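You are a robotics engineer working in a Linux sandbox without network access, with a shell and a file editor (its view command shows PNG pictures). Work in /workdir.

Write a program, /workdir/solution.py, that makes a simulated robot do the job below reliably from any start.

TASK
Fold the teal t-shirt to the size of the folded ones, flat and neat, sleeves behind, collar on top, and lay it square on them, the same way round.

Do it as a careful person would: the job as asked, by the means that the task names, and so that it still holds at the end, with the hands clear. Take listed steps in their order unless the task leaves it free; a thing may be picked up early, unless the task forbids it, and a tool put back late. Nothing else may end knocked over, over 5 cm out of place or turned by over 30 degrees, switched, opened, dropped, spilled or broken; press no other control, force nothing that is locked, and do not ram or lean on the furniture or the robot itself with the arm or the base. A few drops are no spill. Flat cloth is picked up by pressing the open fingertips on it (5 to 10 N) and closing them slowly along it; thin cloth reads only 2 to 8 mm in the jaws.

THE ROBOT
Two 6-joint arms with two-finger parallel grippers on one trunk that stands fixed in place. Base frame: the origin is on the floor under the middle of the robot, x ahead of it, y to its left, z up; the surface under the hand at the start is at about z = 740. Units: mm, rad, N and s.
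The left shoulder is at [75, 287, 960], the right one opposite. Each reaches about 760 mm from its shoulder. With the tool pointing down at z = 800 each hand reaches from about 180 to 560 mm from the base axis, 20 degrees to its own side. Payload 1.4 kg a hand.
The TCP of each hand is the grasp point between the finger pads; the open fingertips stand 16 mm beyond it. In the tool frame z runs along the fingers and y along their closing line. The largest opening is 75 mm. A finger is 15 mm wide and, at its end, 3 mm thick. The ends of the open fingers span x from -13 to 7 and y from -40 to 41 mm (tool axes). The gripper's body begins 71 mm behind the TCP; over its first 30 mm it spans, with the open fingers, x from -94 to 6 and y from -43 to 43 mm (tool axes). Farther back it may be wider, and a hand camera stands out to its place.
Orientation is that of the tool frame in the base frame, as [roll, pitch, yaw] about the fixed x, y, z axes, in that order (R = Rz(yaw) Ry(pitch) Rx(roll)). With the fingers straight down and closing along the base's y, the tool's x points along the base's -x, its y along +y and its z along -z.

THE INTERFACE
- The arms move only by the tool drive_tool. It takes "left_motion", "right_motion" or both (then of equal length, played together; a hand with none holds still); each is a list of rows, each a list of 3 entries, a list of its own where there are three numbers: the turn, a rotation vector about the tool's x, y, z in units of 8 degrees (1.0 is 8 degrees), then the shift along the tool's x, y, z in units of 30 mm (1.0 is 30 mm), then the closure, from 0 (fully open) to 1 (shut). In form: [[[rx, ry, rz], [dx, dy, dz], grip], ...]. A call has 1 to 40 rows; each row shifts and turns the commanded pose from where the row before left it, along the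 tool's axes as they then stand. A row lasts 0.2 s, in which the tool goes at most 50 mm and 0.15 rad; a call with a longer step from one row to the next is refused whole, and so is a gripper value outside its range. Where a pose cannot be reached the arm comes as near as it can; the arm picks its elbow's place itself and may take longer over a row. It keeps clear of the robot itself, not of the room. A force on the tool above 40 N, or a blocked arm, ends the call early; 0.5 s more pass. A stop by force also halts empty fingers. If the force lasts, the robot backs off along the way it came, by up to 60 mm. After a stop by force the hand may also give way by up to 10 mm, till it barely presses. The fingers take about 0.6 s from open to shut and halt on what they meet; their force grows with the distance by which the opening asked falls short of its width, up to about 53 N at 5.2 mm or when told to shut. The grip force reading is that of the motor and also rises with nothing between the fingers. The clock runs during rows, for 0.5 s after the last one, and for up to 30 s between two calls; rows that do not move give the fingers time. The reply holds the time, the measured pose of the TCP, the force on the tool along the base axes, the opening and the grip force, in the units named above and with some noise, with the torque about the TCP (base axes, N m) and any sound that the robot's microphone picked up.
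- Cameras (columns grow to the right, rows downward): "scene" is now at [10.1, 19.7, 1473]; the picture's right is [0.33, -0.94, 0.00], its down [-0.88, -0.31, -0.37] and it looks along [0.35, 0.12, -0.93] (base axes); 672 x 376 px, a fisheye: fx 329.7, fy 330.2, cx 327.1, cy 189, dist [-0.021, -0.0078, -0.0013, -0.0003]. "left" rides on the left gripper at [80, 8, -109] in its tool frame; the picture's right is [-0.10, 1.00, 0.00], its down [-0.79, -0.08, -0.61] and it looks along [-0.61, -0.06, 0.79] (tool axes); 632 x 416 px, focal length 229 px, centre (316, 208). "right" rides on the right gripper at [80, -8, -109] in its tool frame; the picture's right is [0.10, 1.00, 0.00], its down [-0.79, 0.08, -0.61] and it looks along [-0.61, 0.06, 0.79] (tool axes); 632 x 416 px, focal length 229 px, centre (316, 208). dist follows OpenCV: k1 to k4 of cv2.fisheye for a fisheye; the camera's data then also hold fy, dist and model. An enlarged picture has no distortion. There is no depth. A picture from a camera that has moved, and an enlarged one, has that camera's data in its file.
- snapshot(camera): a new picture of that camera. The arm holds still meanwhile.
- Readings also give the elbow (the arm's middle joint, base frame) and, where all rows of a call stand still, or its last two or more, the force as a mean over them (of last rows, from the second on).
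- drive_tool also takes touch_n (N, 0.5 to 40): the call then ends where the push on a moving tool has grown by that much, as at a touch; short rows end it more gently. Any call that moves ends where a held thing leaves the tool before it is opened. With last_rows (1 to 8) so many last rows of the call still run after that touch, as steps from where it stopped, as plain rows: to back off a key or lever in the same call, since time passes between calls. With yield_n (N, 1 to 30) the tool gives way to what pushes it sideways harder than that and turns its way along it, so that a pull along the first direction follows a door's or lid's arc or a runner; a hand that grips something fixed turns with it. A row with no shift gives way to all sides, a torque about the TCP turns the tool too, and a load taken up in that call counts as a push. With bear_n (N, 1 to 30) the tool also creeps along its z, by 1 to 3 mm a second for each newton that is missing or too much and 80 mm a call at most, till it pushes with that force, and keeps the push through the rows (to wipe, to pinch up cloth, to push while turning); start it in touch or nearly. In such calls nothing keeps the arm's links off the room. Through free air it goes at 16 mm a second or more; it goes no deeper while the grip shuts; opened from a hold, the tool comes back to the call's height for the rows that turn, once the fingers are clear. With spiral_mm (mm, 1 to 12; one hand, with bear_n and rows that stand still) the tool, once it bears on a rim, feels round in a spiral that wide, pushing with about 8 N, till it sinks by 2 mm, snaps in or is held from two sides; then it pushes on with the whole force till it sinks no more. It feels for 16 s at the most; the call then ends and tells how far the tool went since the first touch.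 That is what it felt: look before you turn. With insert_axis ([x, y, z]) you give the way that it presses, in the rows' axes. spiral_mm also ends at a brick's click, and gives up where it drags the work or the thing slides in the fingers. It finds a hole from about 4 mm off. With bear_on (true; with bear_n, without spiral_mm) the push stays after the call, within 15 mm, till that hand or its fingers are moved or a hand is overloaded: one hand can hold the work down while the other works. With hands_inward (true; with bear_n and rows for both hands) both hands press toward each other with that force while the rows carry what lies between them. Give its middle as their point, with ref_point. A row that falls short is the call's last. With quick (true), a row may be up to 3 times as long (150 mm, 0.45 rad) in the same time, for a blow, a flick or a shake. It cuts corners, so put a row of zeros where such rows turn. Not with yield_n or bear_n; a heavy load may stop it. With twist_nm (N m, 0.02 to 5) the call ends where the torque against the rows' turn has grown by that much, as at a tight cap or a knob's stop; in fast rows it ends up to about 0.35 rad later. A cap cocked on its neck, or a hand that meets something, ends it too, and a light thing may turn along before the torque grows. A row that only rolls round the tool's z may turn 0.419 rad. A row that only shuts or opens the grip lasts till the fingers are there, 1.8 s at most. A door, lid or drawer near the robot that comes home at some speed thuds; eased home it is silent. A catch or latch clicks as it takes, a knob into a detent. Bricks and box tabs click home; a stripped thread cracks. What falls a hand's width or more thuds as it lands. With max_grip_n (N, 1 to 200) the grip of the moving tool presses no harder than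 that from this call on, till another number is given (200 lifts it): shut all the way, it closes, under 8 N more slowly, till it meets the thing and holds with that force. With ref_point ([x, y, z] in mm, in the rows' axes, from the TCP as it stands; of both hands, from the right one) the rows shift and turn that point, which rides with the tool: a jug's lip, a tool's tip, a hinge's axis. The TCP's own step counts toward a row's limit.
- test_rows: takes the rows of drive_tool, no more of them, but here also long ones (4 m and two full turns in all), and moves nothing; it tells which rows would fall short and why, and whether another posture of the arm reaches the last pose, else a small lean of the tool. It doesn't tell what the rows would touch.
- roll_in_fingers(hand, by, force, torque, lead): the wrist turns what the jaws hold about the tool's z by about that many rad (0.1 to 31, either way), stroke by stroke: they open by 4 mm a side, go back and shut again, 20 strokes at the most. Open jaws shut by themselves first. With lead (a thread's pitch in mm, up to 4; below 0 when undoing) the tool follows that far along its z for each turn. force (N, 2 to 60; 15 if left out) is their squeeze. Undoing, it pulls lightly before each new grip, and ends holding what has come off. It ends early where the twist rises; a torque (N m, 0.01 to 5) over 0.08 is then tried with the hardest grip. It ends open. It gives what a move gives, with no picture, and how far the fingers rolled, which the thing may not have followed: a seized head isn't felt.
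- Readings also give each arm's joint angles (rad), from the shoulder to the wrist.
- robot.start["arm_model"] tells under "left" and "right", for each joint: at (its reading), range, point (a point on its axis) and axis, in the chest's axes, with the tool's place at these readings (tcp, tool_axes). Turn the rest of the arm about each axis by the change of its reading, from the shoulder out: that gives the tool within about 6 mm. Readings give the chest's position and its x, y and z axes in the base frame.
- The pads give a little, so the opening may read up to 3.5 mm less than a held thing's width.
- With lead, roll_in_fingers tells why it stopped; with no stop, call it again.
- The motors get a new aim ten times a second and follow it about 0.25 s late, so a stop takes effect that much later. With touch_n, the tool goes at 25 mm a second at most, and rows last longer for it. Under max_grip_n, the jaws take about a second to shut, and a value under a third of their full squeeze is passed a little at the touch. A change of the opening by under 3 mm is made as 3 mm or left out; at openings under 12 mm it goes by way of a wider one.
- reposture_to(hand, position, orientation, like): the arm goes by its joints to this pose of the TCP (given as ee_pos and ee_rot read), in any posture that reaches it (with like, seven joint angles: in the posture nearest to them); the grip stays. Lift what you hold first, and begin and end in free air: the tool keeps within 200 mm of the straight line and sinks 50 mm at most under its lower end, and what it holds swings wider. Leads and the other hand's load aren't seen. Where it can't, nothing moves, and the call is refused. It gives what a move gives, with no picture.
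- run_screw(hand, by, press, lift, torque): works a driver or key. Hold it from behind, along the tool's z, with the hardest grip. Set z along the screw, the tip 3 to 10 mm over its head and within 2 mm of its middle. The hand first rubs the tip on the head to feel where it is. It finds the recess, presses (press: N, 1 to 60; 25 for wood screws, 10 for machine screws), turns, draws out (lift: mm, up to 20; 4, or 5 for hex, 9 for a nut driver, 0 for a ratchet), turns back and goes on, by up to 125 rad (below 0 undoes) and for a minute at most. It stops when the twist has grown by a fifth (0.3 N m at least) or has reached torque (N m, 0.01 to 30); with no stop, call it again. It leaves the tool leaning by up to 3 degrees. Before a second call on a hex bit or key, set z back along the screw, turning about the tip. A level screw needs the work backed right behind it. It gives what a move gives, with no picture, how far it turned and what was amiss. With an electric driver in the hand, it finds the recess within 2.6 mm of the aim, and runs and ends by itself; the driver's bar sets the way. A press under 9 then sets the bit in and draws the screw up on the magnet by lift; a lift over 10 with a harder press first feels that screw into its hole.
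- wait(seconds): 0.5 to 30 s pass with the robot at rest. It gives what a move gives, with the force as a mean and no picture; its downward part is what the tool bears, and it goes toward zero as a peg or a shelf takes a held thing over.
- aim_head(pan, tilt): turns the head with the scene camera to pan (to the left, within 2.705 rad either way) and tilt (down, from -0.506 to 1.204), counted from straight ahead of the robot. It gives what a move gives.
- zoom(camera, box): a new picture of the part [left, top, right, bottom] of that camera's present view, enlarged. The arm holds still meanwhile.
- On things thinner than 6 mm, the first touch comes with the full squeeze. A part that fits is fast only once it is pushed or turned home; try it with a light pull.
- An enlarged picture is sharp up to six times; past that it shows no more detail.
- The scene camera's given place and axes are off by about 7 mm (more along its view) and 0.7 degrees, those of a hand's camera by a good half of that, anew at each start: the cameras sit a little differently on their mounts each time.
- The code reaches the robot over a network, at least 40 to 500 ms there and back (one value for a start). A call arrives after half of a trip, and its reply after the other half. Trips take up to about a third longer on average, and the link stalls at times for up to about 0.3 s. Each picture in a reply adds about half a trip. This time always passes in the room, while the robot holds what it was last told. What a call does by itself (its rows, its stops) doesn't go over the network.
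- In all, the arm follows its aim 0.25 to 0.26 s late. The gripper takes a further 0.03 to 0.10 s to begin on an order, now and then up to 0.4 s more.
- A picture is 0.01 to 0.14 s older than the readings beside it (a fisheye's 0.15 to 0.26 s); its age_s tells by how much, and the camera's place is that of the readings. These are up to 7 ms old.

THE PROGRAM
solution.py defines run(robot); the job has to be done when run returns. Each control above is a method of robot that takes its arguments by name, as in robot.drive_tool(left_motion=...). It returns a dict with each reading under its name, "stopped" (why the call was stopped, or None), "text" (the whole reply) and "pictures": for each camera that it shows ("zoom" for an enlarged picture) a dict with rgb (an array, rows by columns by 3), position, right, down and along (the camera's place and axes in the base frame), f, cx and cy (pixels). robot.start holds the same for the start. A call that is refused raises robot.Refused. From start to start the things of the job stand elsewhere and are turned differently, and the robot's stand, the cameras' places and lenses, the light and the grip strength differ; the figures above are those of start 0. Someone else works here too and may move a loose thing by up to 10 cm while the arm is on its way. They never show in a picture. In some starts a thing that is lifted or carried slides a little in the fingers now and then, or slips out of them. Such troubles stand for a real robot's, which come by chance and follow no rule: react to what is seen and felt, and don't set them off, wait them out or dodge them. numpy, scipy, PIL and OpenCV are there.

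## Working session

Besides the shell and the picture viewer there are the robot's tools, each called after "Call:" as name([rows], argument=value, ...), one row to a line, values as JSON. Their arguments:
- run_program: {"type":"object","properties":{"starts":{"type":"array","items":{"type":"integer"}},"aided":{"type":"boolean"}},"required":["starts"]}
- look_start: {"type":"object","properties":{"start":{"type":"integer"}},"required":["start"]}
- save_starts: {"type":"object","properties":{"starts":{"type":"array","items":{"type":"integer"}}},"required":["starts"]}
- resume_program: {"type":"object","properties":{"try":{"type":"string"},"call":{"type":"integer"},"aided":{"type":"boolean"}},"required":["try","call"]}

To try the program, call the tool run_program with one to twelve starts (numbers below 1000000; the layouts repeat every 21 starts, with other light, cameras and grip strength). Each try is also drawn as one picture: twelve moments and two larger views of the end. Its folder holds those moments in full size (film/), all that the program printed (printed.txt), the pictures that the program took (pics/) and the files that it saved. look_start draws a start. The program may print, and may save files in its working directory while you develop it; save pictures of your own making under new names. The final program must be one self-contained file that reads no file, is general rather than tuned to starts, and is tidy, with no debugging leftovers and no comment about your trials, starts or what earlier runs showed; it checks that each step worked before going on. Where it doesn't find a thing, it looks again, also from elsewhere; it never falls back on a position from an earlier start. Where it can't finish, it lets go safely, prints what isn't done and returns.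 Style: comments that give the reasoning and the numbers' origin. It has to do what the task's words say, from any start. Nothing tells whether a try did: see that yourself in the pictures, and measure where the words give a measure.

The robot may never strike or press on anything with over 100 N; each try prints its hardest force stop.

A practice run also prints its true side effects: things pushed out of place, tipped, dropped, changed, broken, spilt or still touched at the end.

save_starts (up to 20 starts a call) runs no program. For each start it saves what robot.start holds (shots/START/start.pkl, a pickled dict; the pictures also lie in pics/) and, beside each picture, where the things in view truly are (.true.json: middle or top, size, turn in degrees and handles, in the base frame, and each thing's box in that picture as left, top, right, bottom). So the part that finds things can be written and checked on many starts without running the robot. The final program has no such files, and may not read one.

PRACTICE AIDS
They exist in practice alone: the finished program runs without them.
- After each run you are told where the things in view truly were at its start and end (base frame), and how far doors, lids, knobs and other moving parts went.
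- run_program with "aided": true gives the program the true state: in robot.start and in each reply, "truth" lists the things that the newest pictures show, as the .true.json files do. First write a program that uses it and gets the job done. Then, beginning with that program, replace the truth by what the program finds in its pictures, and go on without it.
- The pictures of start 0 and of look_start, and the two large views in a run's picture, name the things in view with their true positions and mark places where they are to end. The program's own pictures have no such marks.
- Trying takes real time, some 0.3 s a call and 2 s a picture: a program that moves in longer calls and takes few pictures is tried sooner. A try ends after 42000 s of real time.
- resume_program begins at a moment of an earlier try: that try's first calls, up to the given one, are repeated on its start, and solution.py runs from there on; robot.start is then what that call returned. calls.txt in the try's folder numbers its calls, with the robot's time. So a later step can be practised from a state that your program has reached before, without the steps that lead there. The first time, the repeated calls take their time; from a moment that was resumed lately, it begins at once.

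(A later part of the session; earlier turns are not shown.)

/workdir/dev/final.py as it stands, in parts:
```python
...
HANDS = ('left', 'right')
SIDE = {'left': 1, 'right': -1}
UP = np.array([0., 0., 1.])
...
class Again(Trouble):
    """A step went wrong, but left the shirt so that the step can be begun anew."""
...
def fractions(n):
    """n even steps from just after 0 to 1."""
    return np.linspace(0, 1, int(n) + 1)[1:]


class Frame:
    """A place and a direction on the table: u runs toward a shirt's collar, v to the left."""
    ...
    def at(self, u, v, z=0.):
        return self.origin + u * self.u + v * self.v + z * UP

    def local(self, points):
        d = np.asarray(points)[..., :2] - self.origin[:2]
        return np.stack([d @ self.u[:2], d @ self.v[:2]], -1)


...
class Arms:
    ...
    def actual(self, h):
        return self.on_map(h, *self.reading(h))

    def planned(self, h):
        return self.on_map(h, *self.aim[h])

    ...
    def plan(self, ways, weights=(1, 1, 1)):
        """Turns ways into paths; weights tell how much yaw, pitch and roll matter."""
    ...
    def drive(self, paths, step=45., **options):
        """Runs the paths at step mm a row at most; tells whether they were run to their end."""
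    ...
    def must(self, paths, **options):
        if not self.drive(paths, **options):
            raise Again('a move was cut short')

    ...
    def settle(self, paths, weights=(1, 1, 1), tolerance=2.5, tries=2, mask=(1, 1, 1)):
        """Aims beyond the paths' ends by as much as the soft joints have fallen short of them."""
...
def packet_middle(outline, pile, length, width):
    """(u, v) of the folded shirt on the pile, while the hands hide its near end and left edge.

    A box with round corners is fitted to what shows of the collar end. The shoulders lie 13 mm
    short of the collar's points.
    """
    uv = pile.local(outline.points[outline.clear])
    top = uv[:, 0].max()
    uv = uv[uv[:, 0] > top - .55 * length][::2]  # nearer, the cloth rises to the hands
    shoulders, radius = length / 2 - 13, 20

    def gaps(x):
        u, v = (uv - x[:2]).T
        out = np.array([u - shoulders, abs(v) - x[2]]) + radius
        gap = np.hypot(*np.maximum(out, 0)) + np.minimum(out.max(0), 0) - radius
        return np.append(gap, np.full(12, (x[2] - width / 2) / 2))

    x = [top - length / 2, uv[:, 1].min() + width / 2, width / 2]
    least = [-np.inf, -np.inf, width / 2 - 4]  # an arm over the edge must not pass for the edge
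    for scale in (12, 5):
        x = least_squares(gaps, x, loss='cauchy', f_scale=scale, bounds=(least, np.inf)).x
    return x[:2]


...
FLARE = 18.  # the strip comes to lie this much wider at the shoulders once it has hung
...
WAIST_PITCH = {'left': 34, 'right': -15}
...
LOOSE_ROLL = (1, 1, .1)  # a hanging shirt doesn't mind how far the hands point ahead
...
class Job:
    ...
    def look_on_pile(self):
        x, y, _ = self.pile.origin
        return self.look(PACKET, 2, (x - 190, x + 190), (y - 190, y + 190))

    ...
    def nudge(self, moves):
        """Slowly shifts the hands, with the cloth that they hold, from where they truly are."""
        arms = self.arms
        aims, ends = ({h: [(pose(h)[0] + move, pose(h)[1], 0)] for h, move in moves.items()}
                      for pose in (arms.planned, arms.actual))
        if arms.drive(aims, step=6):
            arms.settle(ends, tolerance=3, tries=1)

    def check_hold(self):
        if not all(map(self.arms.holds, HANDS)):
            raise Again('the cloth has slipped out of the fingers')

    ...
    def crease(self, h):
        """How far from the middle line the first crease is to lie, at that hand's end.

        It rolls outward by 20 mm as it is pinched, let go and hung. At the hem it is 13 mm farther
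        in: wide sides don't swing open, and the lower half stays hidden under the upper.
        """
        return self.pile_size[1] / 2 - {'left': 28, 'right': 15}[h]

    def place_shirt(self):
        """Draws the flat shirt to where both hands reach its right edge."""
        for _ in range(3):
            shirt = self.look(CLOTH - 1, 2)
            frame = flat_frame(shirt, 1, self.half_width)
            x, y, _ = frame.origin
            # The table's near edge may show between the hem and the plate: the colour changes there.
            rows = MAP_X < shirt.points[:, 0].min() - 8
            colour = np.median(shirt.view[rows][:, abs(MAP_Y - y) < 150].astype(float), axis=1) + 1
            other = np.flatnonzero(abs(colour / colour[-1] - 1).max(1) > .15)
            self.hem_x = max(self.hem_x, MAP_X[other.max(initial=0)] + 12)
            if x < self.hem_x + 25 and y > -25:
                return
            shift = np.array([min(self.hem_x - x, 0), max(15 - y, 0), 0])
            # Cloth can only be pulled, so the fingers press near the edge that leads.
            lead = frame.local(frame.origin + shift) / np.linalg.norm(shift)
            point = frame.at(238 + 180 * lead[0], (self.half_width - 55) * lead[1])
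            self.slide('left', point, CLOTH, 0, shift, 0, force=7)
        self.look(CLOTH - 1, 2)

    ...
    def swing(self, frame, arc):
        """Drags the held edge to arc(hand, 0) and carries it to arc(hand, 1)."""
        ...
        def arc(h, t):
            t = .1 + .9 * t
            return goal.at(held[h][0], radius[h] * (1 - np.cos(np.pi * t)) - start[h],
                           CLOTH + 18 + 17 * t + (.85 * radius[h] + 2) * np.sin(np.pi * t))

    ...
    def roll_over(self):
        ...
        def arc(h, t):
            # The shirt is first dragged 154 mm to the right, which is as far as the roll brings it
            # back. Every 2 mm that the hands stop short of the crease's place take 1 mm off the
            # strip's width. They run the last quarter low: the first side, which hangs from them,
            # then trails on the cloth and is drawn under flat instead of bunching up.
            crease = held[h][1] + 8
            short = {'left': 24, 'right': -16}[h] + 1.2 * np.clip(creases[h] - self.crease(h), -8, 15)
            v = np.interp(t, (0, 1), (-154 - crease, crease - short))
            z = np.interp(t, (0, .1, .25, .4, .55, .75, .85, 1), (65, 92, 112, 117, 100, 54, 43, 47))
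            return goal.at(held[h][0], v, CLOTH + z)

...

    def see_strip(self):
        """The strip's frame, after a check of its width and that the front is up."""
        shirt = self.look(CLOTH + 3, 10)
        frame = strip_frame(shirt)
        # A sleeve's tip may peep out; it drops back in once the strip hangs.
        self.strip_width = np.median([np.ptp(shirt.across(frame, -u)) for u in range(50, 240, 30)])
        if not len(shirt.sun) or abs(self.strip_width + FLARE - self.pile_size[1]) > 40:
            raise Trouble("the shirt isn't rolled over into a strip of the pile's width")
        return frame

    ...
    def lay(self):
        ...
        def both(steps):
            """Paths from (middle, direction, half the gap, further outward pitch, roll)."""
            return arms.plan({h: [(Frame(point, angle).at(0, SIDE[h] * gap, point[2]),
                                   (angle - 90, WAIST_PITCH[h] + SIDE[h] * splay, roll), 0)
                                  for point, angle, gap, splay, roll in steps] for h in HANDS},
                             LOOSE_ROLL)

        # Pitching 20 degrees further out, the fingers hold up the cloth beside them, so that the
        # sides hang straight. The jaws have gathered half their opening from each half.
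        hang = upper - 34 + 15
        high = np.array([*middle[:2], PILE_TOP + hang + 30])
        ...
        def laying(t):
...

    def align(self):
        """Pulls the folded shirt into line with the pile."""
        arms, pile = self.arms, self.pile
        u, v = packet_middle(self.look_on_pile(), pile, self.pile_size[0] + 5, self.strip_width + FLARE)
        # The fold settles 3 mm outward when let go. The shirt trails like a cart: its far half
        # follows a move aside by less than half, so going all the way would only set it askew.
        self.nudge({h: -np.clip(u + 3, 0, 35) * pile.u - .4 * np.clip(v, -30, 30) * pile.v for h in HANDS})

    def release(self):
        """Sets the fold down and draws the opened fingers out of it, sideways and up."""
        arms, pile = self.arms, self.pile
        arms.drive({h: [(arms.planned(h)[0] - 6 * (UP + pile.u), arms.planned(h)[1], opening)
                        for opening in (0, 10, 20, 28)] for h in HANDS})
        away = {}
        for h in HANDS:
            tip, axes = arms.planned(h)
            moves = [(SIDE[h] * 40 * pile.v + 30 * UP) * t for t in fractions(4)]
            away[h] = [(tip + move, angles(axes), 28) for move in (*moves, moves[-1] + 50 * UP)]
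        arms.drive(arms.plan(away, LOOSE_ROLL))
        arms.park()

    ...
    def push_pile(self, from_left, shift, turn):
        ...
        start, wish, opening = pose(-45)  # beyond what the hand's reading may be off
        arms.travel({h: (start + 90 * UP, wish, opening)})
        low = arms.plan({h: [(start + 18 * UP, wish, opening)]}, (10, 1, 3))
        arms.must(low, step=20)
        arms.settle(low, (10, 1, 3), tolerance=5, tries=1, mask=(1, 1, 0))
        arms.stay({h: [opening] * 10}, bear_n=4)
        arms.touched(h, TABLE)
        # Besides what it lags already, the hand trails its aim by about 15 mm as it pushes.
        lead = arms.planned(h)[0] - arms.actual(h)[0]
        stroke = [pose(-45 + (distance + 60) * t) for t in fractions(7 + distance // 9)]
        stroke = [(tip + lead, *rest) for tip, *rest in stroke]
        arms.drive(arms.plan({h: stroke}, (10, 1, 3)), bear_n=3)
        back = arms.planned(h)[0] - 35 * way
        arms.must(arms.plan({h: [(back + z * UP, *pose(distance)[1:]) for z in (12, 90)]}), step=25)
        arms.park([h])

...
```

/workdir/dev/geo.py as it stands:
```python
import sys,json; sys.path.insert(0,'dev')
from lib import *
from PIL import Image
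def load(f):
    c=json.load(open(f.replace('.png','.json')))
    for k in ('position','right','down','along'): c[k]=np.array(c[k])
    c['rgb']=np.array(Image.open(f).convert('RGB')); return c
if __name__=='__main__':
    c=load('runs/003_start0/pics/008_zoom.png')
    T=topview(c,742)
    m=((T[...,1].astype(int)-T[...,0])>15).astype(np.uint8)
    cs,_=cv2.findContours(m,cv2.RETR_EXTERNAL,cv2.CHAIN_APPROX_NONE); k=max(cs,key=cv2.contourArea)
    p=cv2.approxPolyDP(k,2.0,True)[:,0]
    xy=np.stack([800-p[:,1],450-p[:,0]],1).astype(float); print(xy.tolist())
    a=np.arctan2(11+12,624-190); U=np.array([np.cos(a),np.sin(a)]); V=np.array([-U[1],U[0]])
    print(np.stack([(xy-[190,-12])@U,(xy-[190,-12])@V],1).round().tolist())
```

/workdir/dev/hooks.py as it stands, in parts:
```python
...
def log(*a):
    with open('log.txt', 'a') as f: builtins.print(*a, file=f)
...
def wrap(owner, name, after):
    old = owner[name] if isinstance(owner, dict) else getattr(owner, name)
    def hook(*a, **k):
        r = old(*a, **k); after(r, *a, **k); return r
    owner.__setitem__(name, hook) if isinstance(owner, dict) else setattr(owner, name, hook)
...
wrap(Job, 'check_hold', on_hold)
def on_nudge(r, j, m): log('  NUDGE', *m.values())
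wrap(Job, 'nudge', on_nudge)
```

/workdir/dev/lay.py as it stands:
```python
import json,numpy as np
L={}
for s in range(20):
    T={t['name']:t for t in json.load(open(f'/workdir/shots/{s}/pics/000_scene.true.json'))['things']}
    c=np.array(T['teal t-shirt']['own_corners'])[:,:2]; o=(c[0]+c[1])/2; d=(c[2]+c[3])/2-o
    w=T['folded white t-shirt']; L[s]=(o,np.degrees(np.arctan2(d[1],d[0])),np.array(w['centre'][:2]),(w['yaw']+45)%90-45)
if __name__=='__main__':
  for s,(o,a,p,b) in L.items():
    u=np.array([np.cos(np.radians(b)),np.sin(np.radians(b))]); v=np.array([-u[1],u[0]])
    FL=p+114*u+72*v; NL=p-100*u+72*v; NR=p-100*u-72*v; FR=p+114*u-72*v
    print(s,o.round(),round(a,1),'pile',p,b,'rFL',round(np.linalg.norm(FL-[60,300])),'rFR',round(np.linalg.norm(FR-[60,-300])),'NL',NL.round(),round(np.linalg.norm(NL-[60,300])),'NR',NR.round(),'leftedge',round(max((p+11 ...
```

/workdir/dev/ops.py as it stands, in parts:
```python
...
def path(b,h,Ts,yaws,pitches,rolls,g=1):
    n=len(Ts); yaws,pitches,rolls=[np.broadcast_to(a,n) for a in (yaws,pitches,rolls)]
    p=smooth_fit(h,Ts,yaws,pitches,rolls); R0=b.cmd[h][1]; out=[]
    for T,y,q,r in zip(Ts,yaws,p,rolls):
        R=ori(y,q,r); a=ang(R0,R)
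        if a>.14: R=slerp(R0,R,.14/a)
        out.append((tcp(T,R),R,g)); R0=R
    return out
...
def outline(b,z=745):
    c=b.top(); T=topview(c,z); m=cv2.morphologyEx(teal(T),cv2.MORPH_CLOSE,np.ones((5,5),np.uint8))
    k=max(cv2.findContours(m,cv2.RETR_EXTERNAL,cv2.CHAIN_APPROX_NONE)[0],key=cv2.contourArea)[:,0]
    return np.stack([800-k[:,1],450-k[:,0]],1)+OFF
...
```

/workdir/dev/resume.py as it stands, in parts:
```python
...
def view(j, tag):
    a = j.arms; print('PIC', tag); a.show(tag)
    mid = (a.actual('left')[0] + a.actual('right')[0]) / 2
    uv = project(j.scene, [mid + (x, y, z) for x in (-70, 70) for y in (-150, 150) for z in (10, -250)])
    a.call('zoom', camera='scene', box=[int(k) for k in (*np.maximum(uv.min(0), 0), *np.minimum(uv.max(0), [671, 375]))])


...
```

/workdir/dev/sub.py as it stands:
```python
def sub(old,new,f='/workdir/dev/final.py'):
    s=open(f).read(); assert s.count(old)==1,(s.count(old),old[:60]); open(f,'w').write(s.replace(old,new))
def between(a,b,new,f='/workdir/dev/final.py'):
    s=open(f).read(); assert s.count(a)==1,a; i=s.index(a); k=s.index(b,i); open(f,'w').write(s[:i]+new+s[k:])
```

```bash
cd /workdir && diff dev/final_043.py dev/final.py; cat dev/score.py; cat dev/over.py; python3 dev/lay.py
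```

```text
534,535c534,535
< def packet_frame(outline, pile, length, width):
<     """The frame at the middle of the folded shirt, while the hands hide its near end and left edge.
---
> def packet_middle(outline, pile, length, width):
>     """(u, v) of the folded shirt on the pile, while the hands hide its near end and left edge.
546,547c546,547
<         u, v = Frame(x[:2], x[2]).local(uv).T
<         out = np.array([u - shoulders, abs(v) - x[3]]) + radius
---
>         u, v = (uv - x[:2]).T
>         out = np.array([u - shoulders, abs(v) - x[2]]) + radius
549c549
<         return np.append(gap, np.full(12, (x[3] - width / 2) / 2))
---
>         return np.append(gap, np.full(12, (x[2] - width / 2) / 2))
551,552c551,552
<     x = [top - length / 2, uv[:, 1].min() + width / 2, 0, width / 2]
<     least = [-np.inf] * 3 + [width / 2 - 4]  # an arm over the edge must not pass for the edge
---
>     x = [top - length / 2, uv[:, 1].min() + width / 2, width / 2]
>     least = [-np.inf, -np.inf, width / 2 - 4]  # an arm over the edge must not pass for the edge
555c555
<     return Frame(pile.at(*x[:2]), pile.angle + x[2])
---
>     return x[:2]
561c561
< FLARE = 20.  # the strip comes to lie this much wider at the shoulders once it has hung
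---
> FLARE = 18.  # the strip comes to lie this much wider at the shoulders once it has hung
565a566
> SPLAY = 20.
708a710,717
>     def nudge(self, moves):
>         """Slowly shifts the hands, with the cloth that they hold, from where they truly are."""
>         arms = self.arms
>         aims, ends = ({h: [(pose(h)[0] + move, pose(h)[1], 0)] for h, move in moves.items()}
>                       for pose in (arms.planned, arms.actual))
>         if arms.drive(aims, step=6):
>             arms.settle(ends, tolerance=3, tries=1)
> 
784,785c793,794
<     def swing(self, frame, arc, sweep):
<         """Drags the held edge to arc(hand, 0), carries it to arc(hand, 1) and lets it go."""
---
>     def swing(self, frame, arc):
>         """Drags the held edge to arc(hand, 0) and carries it to arc(hand, 1)."""
805,806c814,817
<         # The opened fingers sink and sweep on to the left, which draws the pinched edge flat.
<         away = {}
---
> 
>     def drop_edge(self, frame, sweep):
>         """Opens the fingers. They sink and sweep on to the left, which draws the pinched edge flat."""
>         arms, away = self.arms, {}
838c849,850
<         self.swing(goal, arc, sweep=70)
---
>         self.swing(goal, arc)
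>         self.drop_edge(goal, sweep=70)
859c871
<             short = {'left': 24, 'right': -10}[h] + 1.2 * np.clip(creases[h] - self.crease(h), -8, 15)
---
>             short = {'left': 24, 'right': -16}[h] + 1.2 * np.clip(creases[h] - self.crease(h), -8, 15)
864c876,884
<         self.swing(goal, arc, sweep=50)
---
>         self.swing(goal, arc)
>         # The held edge drops 28 mm farther out. A strip that is too narrow would hang in pleats, so
>         # it is rolled on. Most of what it lacks is at the hem.
>         shirt = self.look(CLOTH + 3, 10)
>         width = np.median([np.ptp(shirt.across(goal, u)) for u in range(130, 230, 20)]) + 28
>         lack = np.clip(self.pile_size[1] - FLARE - width, 0, 20)
>         if lack > 2:
>             self.nudge({'left': 2.3 * lack * goal.v, 'right': .6 * lack * goal.v})
>         self.drop_edge(goal, sweep=50)
946c966
<                       np.interp(t, (.15, .6), (0, 20)), 30 * t) for t in fractions(17)])
---
>                       np.interp(t, (.15, .6), (0, SPLAY)), 30 * t) for t in fractions(17)])
963c983
<                        taut, 20, 30) for t in fractions(n)])
---
>                        taut, SPLAY, 30) for t in fractions(n)])
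968c988
<         down = both([(laying(t), pile.angle, taut, 20, np.interp(t, (.3, .9), (30, 10)))
---
>         down = both([(laying(t), pile.angle, taut, SPLAY, np.interp(t, (.3, .9), (30, 10)))
975c995
<         """Drags the folded shirt into line with the pile. It follows only while it is pulled."""
---
>         """Pulls the folded shirt into line with the pile."""
977,997c997,1000
<         heights = {h: arms.actual(h)[0][2] for h in HANDS}
<         for _ in range(2):
<             packet = packet_frame(self.look_on_pile(), pile, self.pile_size[0] + 5,
<                                   self.strip_width + FLARE)
<             (u, v), skew = pile.local(packet.origin), packet.angle - pile.angle
<             # So little of it shows that 3 mm and 5 degrees of what is measured may be wrong.
<             aside, skew = v - np.clip(v, -3, 3), skew - np.clip(skew, -5, 5)
<             off = abs(aside) + 2 * abs(skew)  # at its ends, 115 mm out, a degree is 2 mm
<             if u < 7 and off < 5:
<                 return
<             pull = np.clip(max(u - 2, off / 2), 0, max(u + 6, 0))
<             goal = Frame(packet.origin - pull * pile.u - aside * pile.v, packet.angle - skew)
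<             turn = rotmat(-np.radians(skew) * UP)
<             ends, moves = {}, {}
<             for h in HANDS:
<                 (tip, axes), (aim, aim_axes) = arms.actual(h), arms.planned(h)
<                 end = goal.at(*packet.local(tip), heights[h])
<                 ends[h], moves[h] = [(end, turn @ axes, 0)], [(end + aim - tip, turn @ aim_axes, 0)]
<             if not arms.drive(moves, step=6):
<                 return
<             arms.settle(ends, tolerance=4, tries=1)
---
>         u, v = packet_middle(self.look_on_pile(), pile, self.pile_size[0] + 5, self.strip_width + FLARE)
>         # The fold settles 3 mm outward when let go. The shirt trails like a cart: its far half
>         # follows a move aside by less than half, so going all the way would only set it askew.
>         self.nudge({h: -np.clip(u + 3, 0, 35) * pile.u - .4 * np.clip(v, -30, 30) * pile.v for h in HANDS})
# score.py: paste-free scoring needs the tool text; here: logs of a run
import sys,glob,re
for d in sorted(glob.glob(f'runs/{sys.argv[1]}*'),key=lambda d:int(d.split('start')[1])):
    t=open(d+'/log.txt').read(); print('==',d[5:],'layout',int(d.split('start')[1])%21)
    print(' jaws',re.findall(r'PINCH \| (\w) .* w([\d.]+)',t).__repr__().replace("', '",'').replace("'",'').replace('(','').replace(')',''))
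    for l in t.split('\n'):
        if re.search(r'HELD|NUDGE|SPLAY|    !|anew|Not done|FAILED|returned',l): print(l[:200])
    for k in ('frame 1','strip'):
        m=re.findall('  '+k+'.*',t)
        if m: print(m[-1])
import sys,glob,os,re; sys.path.insert(0,'dev')
from geo import load,project
import numpy as np, cv2
# over.py run cols scale tags z : views in the pile's frame (as last seen) with its outline
run,cols,sc=sys.argv[1],int(sys.argv[2]),float(sys.argv[3]); tags=sys.argv[4].split(','); zs=[float(z) for z in sys.argv[5].split(',')]
ims=[]
for d in sorted(glob.glob(f'runs/{run}*'),key=lambda d:(d[5:8],int(d.split('start')[1]))):
    fs=sorted(glob.glob(d+'/pics/*zoom.png')); txt=open(d+'/log.txt').read(); names=re.findall(r'PIC (\S+)',txt)
    m=re.findall(r'  pile \[ *(\S+) +(\S+) +\S+ *\] (\S+)',txt.split('PIC align')[0])
    if not m: continue
    x,y,a=map(float,m[-1]); a=np.radians(a); U=np.array([np.cos(a),np.sin(a),0]); V=np.array([-U[1],U[0],0])
    for t,z in zip(tags,zs*9):
        t,_,i=t.partition(':'); ks=[k for k,n in enumerate(names) if n==t and k<len(fs)]
        if not ks: continue
        for w in (ks if i=='*' else [ks[int(i or -1)]]):
            c=load(fs[w]); u,v=np.meshgrid(np.arange(165,-165,-1/sc),np.arange(145,-145,-1/sc),indexing='ij')
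            uv=project(c,np.array([x,y,z])+u[...,None]*U+v[...,None]*V).astype(np.float32)
            im=cv2.remap(c['rgb'],uv[...,0],uv[...,1],cv2.INTER_LINEAR); im=np.ascontiguousarray((255*(im/255.)**.8).astype(np.uint8))
            cv2.rectangle(im,(int((145-94.5)*sc),int((165-114.5)*sc)),(int((145+94.5)*sc),int((165+114.5)*sc)),(255,0,0),1)
            cv2.putText(im,d[5:].replace('start','')+' '+t,(3,14),0,.45,(0,0,255),1); ims.append(im)
while len(ims)%cols: ims.append(ims[0]*0)
S=np.vstack([np.hstack(ims[i:i+cols]) for i in range(0,len(ims),cols)]); cv2.imwrite('pics/sheet.png',S[...,::-1]); print(S.shape)
0 [190. -12.] 3.0 pile [ 336. -409.] 17.0 rFL 708 rFR 431 NL [ 219. -369.] 688 NR [ 261. -507.] leftedge -285
1 [190.  38.] 3.0 pile [ 289. -291.] -3.0 rFL 629 rFR 346 NL [ 193. -214.] 531 NR [ 185. -358.] leftedge -190
2 [190. -12.] 3.0 pile [ 340. -376.] -18.0 rFL 763 rFR 408 NL [ 267. -277.] 613 NR [ 223. -414.] leftedge -250
3 [216. -22.] 2.9 pile [ 410. -454.] 14.0 rFL 792 rFR 517 NL [ 296. -408.] 746 NR [ 330. -548.] leftedge -334
4 [272.  90.] 6.8 pile [ 415. -307.] -3.0 rFL 718 rFR 473 NL [ 319. -230.] 590 NR [ 311. -374.] leftedge -206
5 [190. -62.] 3.0 pile [ 306. -453.] 15.0 rFL 736 rFR 422 NL [ 191. -409.] 721 NR [ 228. -548.] leftedge -332
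6 [190. -12.] 3.0 pile [ 353. -408.] -15.0 rFL 790 rFR 437 NL [ 275. -313.] 649 NR [ 238. -452.] leftedge -287
7 [296. 120.] 3.1 pile [ 458. -290.] -13.0 rFL 757 rFR 500 NL [ 377. -197.] 590 NR [ 344. -338.] leftedge -172
8 [290.  38.] 3.1 pile [ 478. -333.] 18.0 rFL 731 rFR 553 NL [ 361. -295.] 667 NR [ 405. -432.] leftedge -207
9 [290.  38.] 3.1 pile [ 481. -329.] -13.0 rFL 801 rFR 531 NL [ 400. -236.] 635 NR [ 367. -377.] leftedge -211
10 [276.  94.] 8.0 pile [ 467. -352.] 2.0 rFL 775 rFR 537 NL [ 365. -284.] 658 NR [ 370. -427.] leftedge -253
11 [220.  52.] -0.8 pile [ 337. -369.] -8.0 rFL 732 rFR 411 NL [ 248. -284.] 613 NR [ 228. -426.] leftedge -259
12 [190.  38.] 3.0 pile [ 409. -367.] 9.0 rFL 733 rFR 488 NL [ 299. -312.] 657 NR [ 321. -454.] leftedge -255
13 [190.  88.] 3.0 pile [ 276. -231.] 2.0 rFL 561 rFR 332 NL [ 174. -163.] 476 NR [ 179. -306.] leftedge -132
14 [180.  50.] 0.8 pile [ 304. -371.] -12.0 rFL 726 rFR 378 NL [ 221. -280.] 602 NR [ 191. -421.] leftedge -254
15 [234. -61.] 2.5 pile [ 362. -482.] 13.0 rFL 793 rFR 485 NL [ 248. -434.] 758 NR [ 281. -575.] leftedge -364
16 [240. -12.] 3.0 pile [ 381. -400.] 5.0 rFL 752 rFR 470 NL [ 275. -337.] 672 NR [ 288. -480.] leftedge -295
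17 [240.  88.] 3.0 pile [ 372. -275.] -9.0 rFL 680 rFR 418 NL [ 284. -188.] 537 NR [ 262. -330.] leftedge -163
18 [190. -12.] 3.0 pile [ 287. -370.] -4.0 rFL 698 rFR 368 NL [ 192. -291.] 606 NR [ 182. -435.] leftedge -267
19 [186. -69.] 4.6 pile [ 324. -491.] 11.0 rFL 787 rFR 458 NL [ 212. -439.] 755 NR [ 240. -581.] leftedge -376
```

```bash
cd /workdir && cp dev/final.py dev/final_044.py && cat > /tmp/ed.py <<'EOF'
import sys; sys.path.insert(0,'/workdir/dev')
from sub import *
# 1: no width loop
between('''        self.swing(goal, arc)
        # The held edge drops 28''','''    def see_strip''','''        self.swing(goal, arc, sweep=50)

''')
sub('''        self.swing(goal, arc)
        self.drop_edge(goal, sweep=70)
''','''        self.swing(goal, arc, sweep=70)
''')
sub('''    def swing(self, frame, arc):
        """Drags the held edge to arc(hand, 0) and carries it to arc(hand, 1)."""''','''    def swing(self, frame, arc, sweep):
        """Drags the held edge to arc(hand, 0), carries it to arc(hand, 1) and lets it go."""''')
sub('''
    def drop_edge(self, frame, sweep):
        """Opens the fingers. They sink and sweep on to the left, which draws the pinched edge flat."""
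        arms, away = self.arms, {}
''','''        # The opened fingers sink and sweep on to the left, which draws the pinched edge flat.
        away = {}
''')
sub("{'left': 24, 'right': -16}","{'left': 24, 'right': -10}")
sub("(0, .1, .25, .4, .55, .75, .85, 1)","(0, .1, .25, .43, .59, .78, .87, 1)")
sub("{'left': 28, 'right': 15}[h]","{'left': 24, 'right': 10}[h]")
sub('''        It rolls outward by 20 mm as it is pinched, let go and hung. At the hem it is 13 mm farther
''','''        It rolls outward by 10 mm as it is pinched, let go and hung. At the hem it is 14 mm farther
''')
# 2: splay per hand
sub('''SPLAY = 20.
''','''# Further outward pitch while the strip hangs. It swings the hanging sides inward, so that they
# don't flare; too much of it makes flutes. The left hand leans on out of the head camera's view.
SPLAY = {'left': (17, 22), 'right': (9, 9)}  # when lifted; when laid down
''')
sub('''            """Paths from (middle, direction, half the gap, further outward pitch, roll)."""
            return arms.plan({h: [(Frame(point, angle).at(0, SIDE[h] * gap, point[2]),
                                   (angle - 90, WAIST_PITCH[h] + SIDE[h] * splay, roll), 0)
                                  for point, angle, gap, splay, roll in steps] for h in HANDS},
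                             LOOSE_ROLL)

        # Pitching 20 degrees further out, the fingers hold up the cloth beside them, so that the
        # sides hang straight. The jaws have gathered half their opening from each half.
''','''            """Paths from (middle, direction, half the gap, stage of the splay from 0 to 2, roll)."""
            ways = {h: [] for h in HANDS}
            for point, angle, gap, stage, roll in steps:
                for h in HANDS:
                    pitch = WAIST_PITCH[h] + SIDE[h] * np.interp(stage, (0, 1, 2), (0, *SPLAY[h]))
                    tip = Frame(point, angle).at(0, SIDE[h] * gap, point[2])
                    ways[h].append((tip, (angle - 90, pitch, roll), 0))
            return arms.plan(ways, LOOSE_ROLL)

        # The jaws have gathered half their opening from each half; 15 mm stand above the tips.
''')
sub("np.interp(t, (.15, .6), (0, SPLAY)), 30 * t)","np.interp(t, (.15, .6), (0, 1)), 30 * t)")
sub("taut, SPLAY, 30) for t","taut, 1, 30) for t")
sub('''        down = both([(laying(t), pile.angle, taut, SPLAY, np.interp(t, (.3, .9), (30, 10)))
                     for t in fractions(24)])''','''        down = both([(laying(t), pile.angle, taut, np.interp(t, (.5, .9), (1, 2)),
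                      np.interp(t, (.3, .9), (30, 10))) for t in fractions(24)])''')
EOF
python3 /tmp/ed.py; grep -n "hang = " -B3 -A3 dev/final.py; python3 dev/score.py 044 | grep -E "==|HELD|NUDGE"; python3 dev/score.py 043 | grep -E "==|HELD|NUDGE"
```

```text
953-            return arms.plan(ways, LOOSE_ROLL)
954-
955-        # The jaws have gathered half their opening from each half; 15 mm stand above the tips.
956:        hang = upper - 34 + 15
957-        high = np.array([*middle[:2], PILE_TOP + hang + 30])
958-        lift = both([(middle + (high - middle) * t, strip.angle, np.interp(t, (0, .3), (shut, taut)),
959-                      np.interp(t, (.15, .6), (0, 1)), 30 * t) for t in fractions(17)])
== 044_start801 layout 3
  NUDGE [ 2.4 45.9  0. ] [ 0.6 12.   0. ]
== 044_start804 layout 6
== 044_start806 layout 8
  NUDGE [0.3 5.3 0. ] [0.1 1.4 0. ]
== 044_start809 layout 11
  NUDGE [ 1.  19.1  0. ] [0.3 5.  0. ]
  HELD [  0.  -14.6]
  NUDGE [-2.6  6.1  0. ] [-2.6  6.1  0. ]
== 044_start810 layout 12
  NUDGE [0.3 5.6 0. ] [0.1 1.5 0. ]
== 044_start812 layout 14
  HELD [15.3  7.4]
  NUDGE [-18.6  -0.4  -0. ] [-18.6  -0.4  -0. ]
== 044_start820 layout 1
  HELD [9.  1.3]
  NUDGE [-12.    0.1  -0. ] [-12.    0.1  -0. ]
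== 044_start824 layout 5
  NUDGE [ 1.1 20.8  0. ] [0.3 5.4 0. ]
  HELD [18.8  2.6]
  NUDGE [-21.5  -3.8  -0. ] [-21.5  -3.8  -0. ]
== 044_start828 layout 9
  HELD [14.8 -1.2]
  NUDGE [-17.7   1.8   0. ] [-17.7   1.8   0. ]
== 044_start832 layout 13
  NUDGE [0.4 7.4 0. ] [0.1 1.9 0. ]
  HELD [ 5.7 14.8]
  NUDGE [-8.8 -5.7 -0. ] [-8.8 -5.7 -0. ]
== 044_start836 layout 17
  NUDGE [0.5 9.5 0. ] [0.1 2.5 0. ]
  HELD [ 1.1 -9. ]
  NUDGE [-3.5  4.2  0. ] [-3.5  4.2  0. ]
== 044_start837 layout 18
  HELD [ 5.4 -9.6]
  NUDGE [-8.   4.5  0. ] [-8.   4.5  0. ]
== 043_start777 layout 0
  HELD [8.7 3.5] -13.6
  HELD [-4.8 -1.5] -3.3
== 043_start778 layout 1
  HELD [25.8 19.2] -11.1
  HELD [ 6.  -5.1] 3.3
== 043_start779 layout 2
  HELD [ 7.  -4.7] 0.2
== 043_start781 layout 4
  HELD [4.9 1.8] -4.1
== 043_start782 layout 5
  HELD [13.7 18.8] -4.4
  HELD [7.7 7. ] 0.2
== 043_start784 layout 7
  HELD [5.9 4.1] 4.8
== 043_start786 layout 9
  HELD [15.3  8.9] -14.3
  HELD [-0.2 -4.8] 6.3
== 043_start787 layout 10
  HELD [ 4.4 12.7] 8.1
  HELD [-1.8  6. ] 10.9
== 043_start792 layout 15
  HELD [ 8.9 -3.9] -1.3
  HELD [ 7.7 -4.9] -1.8
== 043_start793 layout 16
  HELD [11.1 12.5] -4.3
  HELD [4.  4.1] -0.7
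== 043_start796 layout 19
  HELD [16.5  6.9] -5.6
  HELD [3.  3.5] -4.4
== 043_start797 layout 20
  HELD [10.2 14.1] 6.8
  HELD [4.7 6.7] 9.5
```

```bash
cd /workdir && grep -n -B12 -A12 "!" runs/044_start820/log.txt | cut -c1-200 | tail -60; for d in runs/04[34]*; do grep "push_pile\*" $d/log.txt | cut -c1-150; done
```

```text
44-[36 t=92] travel | r 559,-45,806 a4,16,7 e-3,-4,5 F-6,-2,-1 w39.7
45-   reg [ 9.9 -4.3  5.4] [ 1.7  0.8 -3. ]
46-[38 t=94] pinch | r 559,-44,767 a3,17,5 e-1,-2,7 F1,-0,0 w39.7
47-[39 t=95] settle | r 561,-41,765 a4,18,4 e-0,-1,5 F-4,-3,-0 w39.7
48-[40 t=97] pinch* | r 571,-38,751 a4,19,4 e5,1,8 F-5,-3,6 w39.7
49-[41 t=106] pinch* | r 575,-31,751 a4,20,6 e8,8,9 F1,2,10 w5.1
50-[41 t=106] PINCH | r 575,-31,746 a4,20,6 e8,8,9 F1,2,10 w5.1
51-[42 t=110] swing | l 244,-236,809 a0,5,-37 e2,-1,-0 F-1,3,-0 w3.1 | r 568,-259,810 a-5,6,11 e4,-3,1 F-4,-1,-1 w4.7
--
75-[65 t=157] travel | r 269,-620,884 a-31,0,-0 e-1,-0,4 F-2,3,-1 w75.0
76-  pile [ 347.5 -291.6    0. ] -3.4 [228.3 187.2]
77-  pile [ 347.5 -291.7    0. ] -3.2 [228.5 187. ]
78-PIC see_strip
79-  strip [643.2  15.2   0. ] 5.0 v [-77.  78.] [-79.  79.] [-81.  80.] [-81.  84.] [-81.  85.] sun [[-135.8   -0.9]]
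80-[69 t=164] travel | l 404,49,804 a-84,34,0 e2,1,2 F-1,0,2 w68.1 | r 411,-60,809 a-85,-15,-0 e-0,-3,7 F-0,1,2 w68.0
81-   reg [-2.  13.9 -2.7] [1.5 1.3 3. ]
82-   reg [ 2.7 -8.7  7.3] [ 0.7  0.7 -2. ]
83-[72 t=167] pinch | l 404,55,763 a-84,33,-0 e2,2,2 F-1,0,2 w68.1 | r 410,-58,766 a-86,-16,-1 e-1,0,5 F0,0,1 w68.0
84-[73 t=168] settle | l 401,52,760 a-85,34,0 e2,2,-1 F3,-1,-0 w68.1 | r 414,-58,767 a-85,-16,1 e1,2,6 F-3,-0,0 w68.0
85-[74 t=169] settle | r 412,-58,766 a-84,-15,1 e2,3,5 F2,1,-1 w68.0
86-[75 t=171] pinch* | l 404,36,749 a-86,35,1 e4,1,8 F-2,3,8 w68.1 | r 412,-51,751 a-84,-16,1 e2,6,8 F-2,-3,12 w68.0
87:    ! stopped in row 16 (left hand): the held thing left the tool; the commanded pose is now the measured one
88-[76 t=178] pinch* | l 409,23,750 a-86,38,1 e0,0,0 F-0,2,5 w14.5 | r 416,-42,753 a-84,-18,1 e0,0,0 F0,-2,3 w15.1
89-[77 t=181] pinch* | l 409,21,749 a-86,38,1 e0,4,6 F-2,7,9 w5.8 | r 416,-38,752 a-84,-20,1 e1,1,8 F-3,-8,9 w6.0
90-[77 t=181] PINCH | l 409,21,747 a-86,38,1 e0,4,6 F-2,7,9 w5.8
91-[77 t=181] PINCH | r 416,-38,747 a-84,-20,1 e1,1,8 F-3,-8,9 w6.0
92-[78 t=183] lay | l 407,35,790 a-85,34,5 e-1,2,-1 F2,-2,-1 w5.8 | r 417,-51,788 a-86,-16,5 e1,1,-1 F2,2,-2 w5.9
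93-[79 t=185] lay | l 406,44,915 a-85,44,17 e-3,1,0 F2,-3,-0 w5.7 | r 418,-61,915 a-86,-26,17 e1,2,1 F3,2,0 w5.9
94-[80 t=187] lay | l 408,41,1029 a-85,45,29 e-1,-3,-1 F0,-1,-2 w5.6 | r 415,-60,1029 a-86,-26,29 e-2,3,-0 F0,1,-1 w5.9
95-PIC on_hold
96-[82 t=190] lay | l 425,-25,1033 a-87,45,30 e-4,-2,1 F-2,1,-2 w5.6 | r 433,-131,1030 a-87,-26,29 e-2,1,-1 F-1,1,-2 w5.9
97-[83 t=192] lay | l 450,-96,1031 a-89,46,30 e-2,-3,2 F-2,2,-2 w5.6 | r 452,-202,1032 a-89,-25,29 e-1,-1,1 F-2,1,-1 w5.9
98-[84 t=194] lay | l 470,-163,1030 a-91,46,30 e-1,-1,2 F-4,3,-3 w5.6 | r 469,-269,1031 a-91,-25,29 e0,0,1 F-2,2,-2 w5.9
99-[85 t=196] lay | l 489,-244,1026 a-94,47,49 e-6,-0,-2 F-1,1,1 w5.5 | r 487,-351,1030 a-93,-25,29 e-2,0,0 F-3,3,-2 w5.9
--
109-[94 t=209] settle | r 269,-338,822 a-93,-26,10 e2,0,4 F2,-1,-2 w5.8
110-  NUDGE [-12.    0.1  -0. ] [-12.    0.1  -0. ]
111-[95 t=211] release | l 267,-228,814 a-94,44,10 e-1,4,-5 F1,-3,-1 w27.9 | r 261,-339,817 a-93,-26,9 e0,-1,5 F1,-0,-0 w28.1
112-[96 t=213] release | l 273,-194,896 a-92,45,11 e3,-1,-3 F1,0,-1 w27.9 | r 261,-380,892 a-93,-25,10 e2,-2,0 F1,1,-2 w28.1
113-[97 t=218] travel | l 290,443,881 a-0,0,0 e0,3,1 F2,1,1 w27.9 | r 270,-618,887 a-30,0,-0 e-0,2,7 F0,3,1 w28.1
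114-PIC faults
115-Folded to [233. 188.] mm on a pile of [228. 187.] mm; near, right, far and left edge stand out by [-7.  1. 12.  0.] mm.
116-PIC return_pile
117-[100 t=223] travel | r 514,-285,835 a-4,-2,1 e-1,-2,5 F-2,-0,1 w60.1
118-[101 t=225] push_pile | r 513,-282,762 a-3,-5,0 e-1,1,4 F-6,0,1 w60.1
119-[102 t=228] push_pile* | r 513,-282,744 a-3,-5,0 e-0,1,3 F-4,-0,1 w60.1
120-[102 t=228] PINCH | r 513,-282,740 a-3,-5,0 e-0,1,3 F-4,-0,1 w60.1
121:    ! stopped in row 10 (right hand): the force on the tool passed its limit at 40 N (the readings are from after the stop); the commanded pose is now the measured one
122-[103 t=231] push_pile* | r 484,-286,737 a-1,-12,-0 e0,0,0 F-4,0,2 w60.1
123-[104 t=233] push_pile | r 524,-286,822 a-2,1,2 e6,-2,-4 F5,0,-0 w60.1
124-[105 t=236] travel | r 273,-619,873 a-30,0,1 e3,1,-7 F2,-3,0 w60.1
125-  pushed False [-31.7  -1.7   0. ] 1.7098159790039062 from [ 347.5 -291.7    0. ]
126-PIC return_pile
127-PIC return_pile
128-[108 t=241] travel | r 510,-290,830 a-3,-3,2 e2,-2,0 F-4,0,1 w60.1
129-[109 t=243] push_pile | r 511,-288,759 a-2,-6,1 e2,1,1 F-4,-0,0 w60.1
130-[110 t=246] push_pile* | r 510,-287,741 a-2,-5,1 e4,1,2 F0,-0,1 w60.1
131-[110 t=246] PINCH | r 510,-287,740 a-2,-5,1 e4,1,2 F0,-0,1 w60.1
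132-[111 t=248] push_pile* | r 427,-293,752 a-1,-20,0 e3,-1,1 F5,1,-0 w60.1
133-[112 t=251] push_pile | r 464,-292,840 a-1,-11,1 e5,-2,-2 F4,0,-0 w60.1
[101 t=216] push_pile* | r 348,-181,743 a94,-10,-0 e-5,2,2 F-0,0,1 w75.0
[102 t=220] push_pile* | r 333,-317,736 a98,-9,1 e-7,3,1 F1,1,-2 w75.0
[98 t=194] push_pile* | r 499,-285,745 a-2,-7,0 e-1,-1,3 F-1,0,1 w59.6
[99 t=196] push_pile* | r 422,-290,749 a-2,-20,-1 e-1,-1,3 F5,-0,1 w59.6
[96 t=207] push_pile* | r 374,-181,745 a86,-10,0 e-1,-0,3 F-2,-0,1 w74.9
[97 t=210] push_pile* | r 360,-278,738 a83,-9,-0 e2,5,1 F2,4,3 w74.9
[102 t=214] push_pile* | r 405,-125,743 a86,-10,-0 e-4,3,2 F0,-0,1 w74.2
[103 t=217] push_pile* | r 406,-213,739 a86,-9,1 e-6,5,1 F2,3,-1 w74.4
[108 t=207] push_pile* | r 348,-188,741 a96,-10,0 e-3,3,2 F-1,-1,1 w74.6
[109 t=211] push_pile* | r 329,-357,742 a103,-9,0 e-5,5,1 F2,2,-2 w74.6
[116 t=225] push_pile* | r 501,-445,746 a13,-4,-3 e-2,1,3 F-4,1,1 w59.5
[117 t=227] push_pile* | r 424,-445,743 a13,-20,1 e-1,5,2 F5,-1,-0 w59.5
[103 t=251] push_pile* | r 452,-74,744 a88,-10,0 e-0,4,2 F1,2,8 w74.9
[104 t=255] push_pile* | r 454,-203,741 a83,-9,0 e-0,9,1 F2,2,-1 w75.0
[101 t=213] push_pile* | r 484,-56,742 a88,-6,-2 e3,1,3 F-1,1,7 w74.9
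[102 t=218] push_pile* | r 480,-234,739 a78,-9,0 e-0,8,1 F2,4,0 w75.0
[105 t=232] push_pile* | r 457,-92,744 a91,-10,-0 e1,3,2 F-1,3,8 w74.8
[106 t=237] push_pile* | r 458,-259,740 a91,-9,0 e1,8,1 F2,2,-1 w75.1
[105 t=223] push_pile* | r 357,-181,743 a103,-10,0 e-0,3,2 F-1,1,6 w74.9
[106 t=228] push_pile* | r 359,-385,737 a102,-9,0 e-1,4,1 F0,0,2 w74.9
[106 t=223] push_pile* | r 381,-182,741 a99,-10,-0 e-1,2,2 F-1,0,1 w75.1
[107 t=226] push_pile* | r 380,-301,738 a94,-7,0 e-2,14,-0 F1,10,12 w74.7
[105 t=237] push_pile* | r 339,-179,742 a93,-10,0 e-3,2,2 F-0,1,4 w74.9
[106 t=243] push_pile* | r 318,-404,743 a100,-8,-0 e-3,8,1 F0,1,1 w74.9
[111 t=234] push_pile* | r 385,-189,742 a86,-10,-1 e-2,0,3 F-1,-0,1 w74.5
[112 t=238] push_pile* | r 355,-286,740 a83,-10,1 e-4,2,2 F2,1,-1 w74.5
[98 t=200] push_pile* | r 379,-163,741 a95,-9,-0 e-1,3,2 F1,-0,1 w75.0
[99 t=205] push_pile* | r 394,-368,741 a103,-9,-0 e-2,6,1 F2,1,-2 w75.0
[93 t=182] push_pile* | r 349,-182,745 a85,-10,0 e-2,0,3 F-0,-0,2 w74.9
[94 t=186] push_pile* | r 351,-299,737 a81,-7,1 e-1,12,0 F0,-1,1 w74.9
[101 t=203] push_pile* | r 438,-144,742 a101,-10,0 e2,3,2 F1,3,8 w74.6
[102 t=206] push_pile* | r 444,-239,739 a103,-8,0 e-2,8,1 F1,6,3 w74.9
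[94 t=197] push_pile* | r 361,-182,742 a85,-10,0 e-2,3,2 F-0,2,10 w74.2
[95 t=200] push_pile* | r 346,-276,739 a81,-7,0 e-0,15,-0 F2,9,11 w74.2
[89 t=200] push_pile* | r 380,-158,741 a96,-10,0 e-1,3,2 F-1,0,5 w74.4
[90 t=203] push_pile* | r 396,-288,742 a99,-9,0 e-2,6,1 F2,2,-1 w74.5
[100 t=209] push_pile* | r 390,-190,746 a82,-10,0 e-2,1,3 F-1,-0,0 w74.9
[101 t=212] push_pile* | r 363,-270,738 a80,-9,0 e-0,4,1 F0,5,3 w74.5
[102 t=228] push_pile* | r 513,-282,744 a-3,-5,0 e-0,1,3 F-4,-0,1 w60.1
[103 t=231] push_pile* | r 484,-286,737 a-1,-12,-0 e0,0,0 F-4,0,2 w60.1
[110 t=246] push_pile* | r 510,-287,741 a-2,-5,1 e4,1,2 F0,-0,1 w60.1
[111 t=248] push_pile* | r 427,-293,752 a-1,-20,0 e3,-1,1 F5,1,-0 w60.1
[105 t=208] push_pile* | r 367,-183,741 a97,-10,0 e-3,2,2 F0,-1,0 w74.9
[106 t=213] push_pile* | r 354,-349,738 a106,-7,0 e-3,13,-0 F-4,11,16 w74.5
[113 t=228] push_pile* | r 529,-406,743 a19,-4,-3 e-0,-0,3 F-0,-1,2 w59.8
[114 t=231] push_pile* | r 430,-427,748 a15,-21,0 e-5,2,4 F7,1,4 w59.8
[100 t=203] push_pile* | r 478,-77,743 a86,-5,-3 e-2,-2,3 F3,4,9 w74.9
[101 t=208] push_pile* | r 475,-243,739 a78,-10,1 e-5,3,2 F3,2,-2 w74.9
[101 t=228] push_pile* | r 509,-208,741 a-2,-4,1 e3,7,3 F6,2,5 w60.3
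[102 t=232] push_pile* | r 406,-219,755 a-1,-21,0 e0,3,2 F5,1,2 w60.3
[95 t=202] push_pile* | r 378,-184,741 a85,-10,0 e-2,0,3 F-1,0,9 w74.6
[96 t=206] push_pile* | r 347,-284,739 a85,-5,-0 e1,18,-1 F2,12,15 w74.6
```

```bash
cd /workdir && cat > /tmp/ed.py <<'EOF'
import sys; sys.path.insert(0,'/workdir/dev')
from sub import *
between('''    def nudge(self, moves):''','''    def check_hold''','')
between('''    def align(self):''','''    def release''','''    def align(self):
        """Slowly pulls the folded shirt into line with the pile."""
        arms, pile = self.arms, self.pile
        try:
            u, v = packet_middle(self.look_on_pile(), pile, self.pile_size[0] + 5,
                                 self.strip_width + FLARE)
        except Again:  # the arms hide it; it was laid 10 mm too far out on purpose
            u, v = 10, 0
        # The fold settles 3 mm outward when let go. The shirt trails like a cart: its far half
        # follows a move aside by less than half, so going all the way would only set it askew.
        pull = -np.clip(u + 3, 8, 35) * pile.u - .4 * np.clip(v, -30, 30) * pile.v
        aims, ends = ({h: [(pose(h)[0] + pull, pose(h)[1], 0)] for h in HANDS}
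                      for pose in (arms.planned, arms.actual))
        if arms.drive(aims, step=6):
            arms.settle(ends, tolerance=3, tries=1)

''')
sub('''    uv = pile.local(outline.points[outline.clear])
    top =''','''    uv = pile.local(outline.points[outline.clear])
    if len(uv) < 100:
        raise Again("too little of the shirt is in view")
    top =''')
sub("frame.at(238 + 180 * lead[0], (self.half_width - 55) * lead[1])","frame.at(218 + 160 * lead[0], (self.half_width - 55) * lead[1])")
sub('''        lead = arms.planned(h)[0] - arms.actual(h)[0]
        stroke = [pose(-45 + (distance + 60) * t) for t in fractions(7 + distance // 9)]
        stroke = [(tip + lead, *rest) for tip, *rest in stroke]
''','''        # The leaning fingers would dig in, so the rows are short and, toward the robot, rise a little.
        lead, rise = arms.planned(h)[0] - arms.actual(h)[0], 0 if from_left else 10
        stroke = []
        for t in fractions(10 + distance // 7):
            tip, wish, opening = pose(-45 + (distance + 60) * t)
            stroke.append((tip + lead + rise * t * UP, wish, opening))
''')
sub('''        arms.must(arms.plan({h: [(back + z * UP, *pose(distance)[1:]) for z in (12, 90)]}), step=25)''',
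'''        arms.must(arms.plan({h: [(back + z * UP, wish, opening) for z in (12, 90)]}), step=25)''')
sub('''        # The jaws have gathered half their opening from each half; 15 mm stand above the tips.
        hang = upper - 34 + 15
''','''        # The jaws have gathered half their opening from each half; between them it sags by 15 mm.
        hang = upper - 34 + 15
''')
EOF
python3 /tmp/ed.py; python3 - <<'EOF'
s=open('/workdir/dev/hooks.py').read()
s=s.replace("""def on_nudge(r, j, m): log('  NUDGE', *m.values())
wrap(Job, 'nudge', on_nudge)
""","")
open('/workdir/dev/hooks.py','w').write(s)
EOF
cat dev/final.py dev/hooks.py > solution.py; python3 dev/mock.py runs/043_start781 2>&1 | tail -5; cp dev/final.py dev/final_045.py
```

```text
Beginning a step anew: the shirt's side seam isn't found.
Not done: fold under the second side, bring the pile within reach, fold the shirt in half onto the pile (the first side isn't folded in straight).
calls 41 clock 63.500000000000014 /tmp/mock/900_start781/log.txt
```

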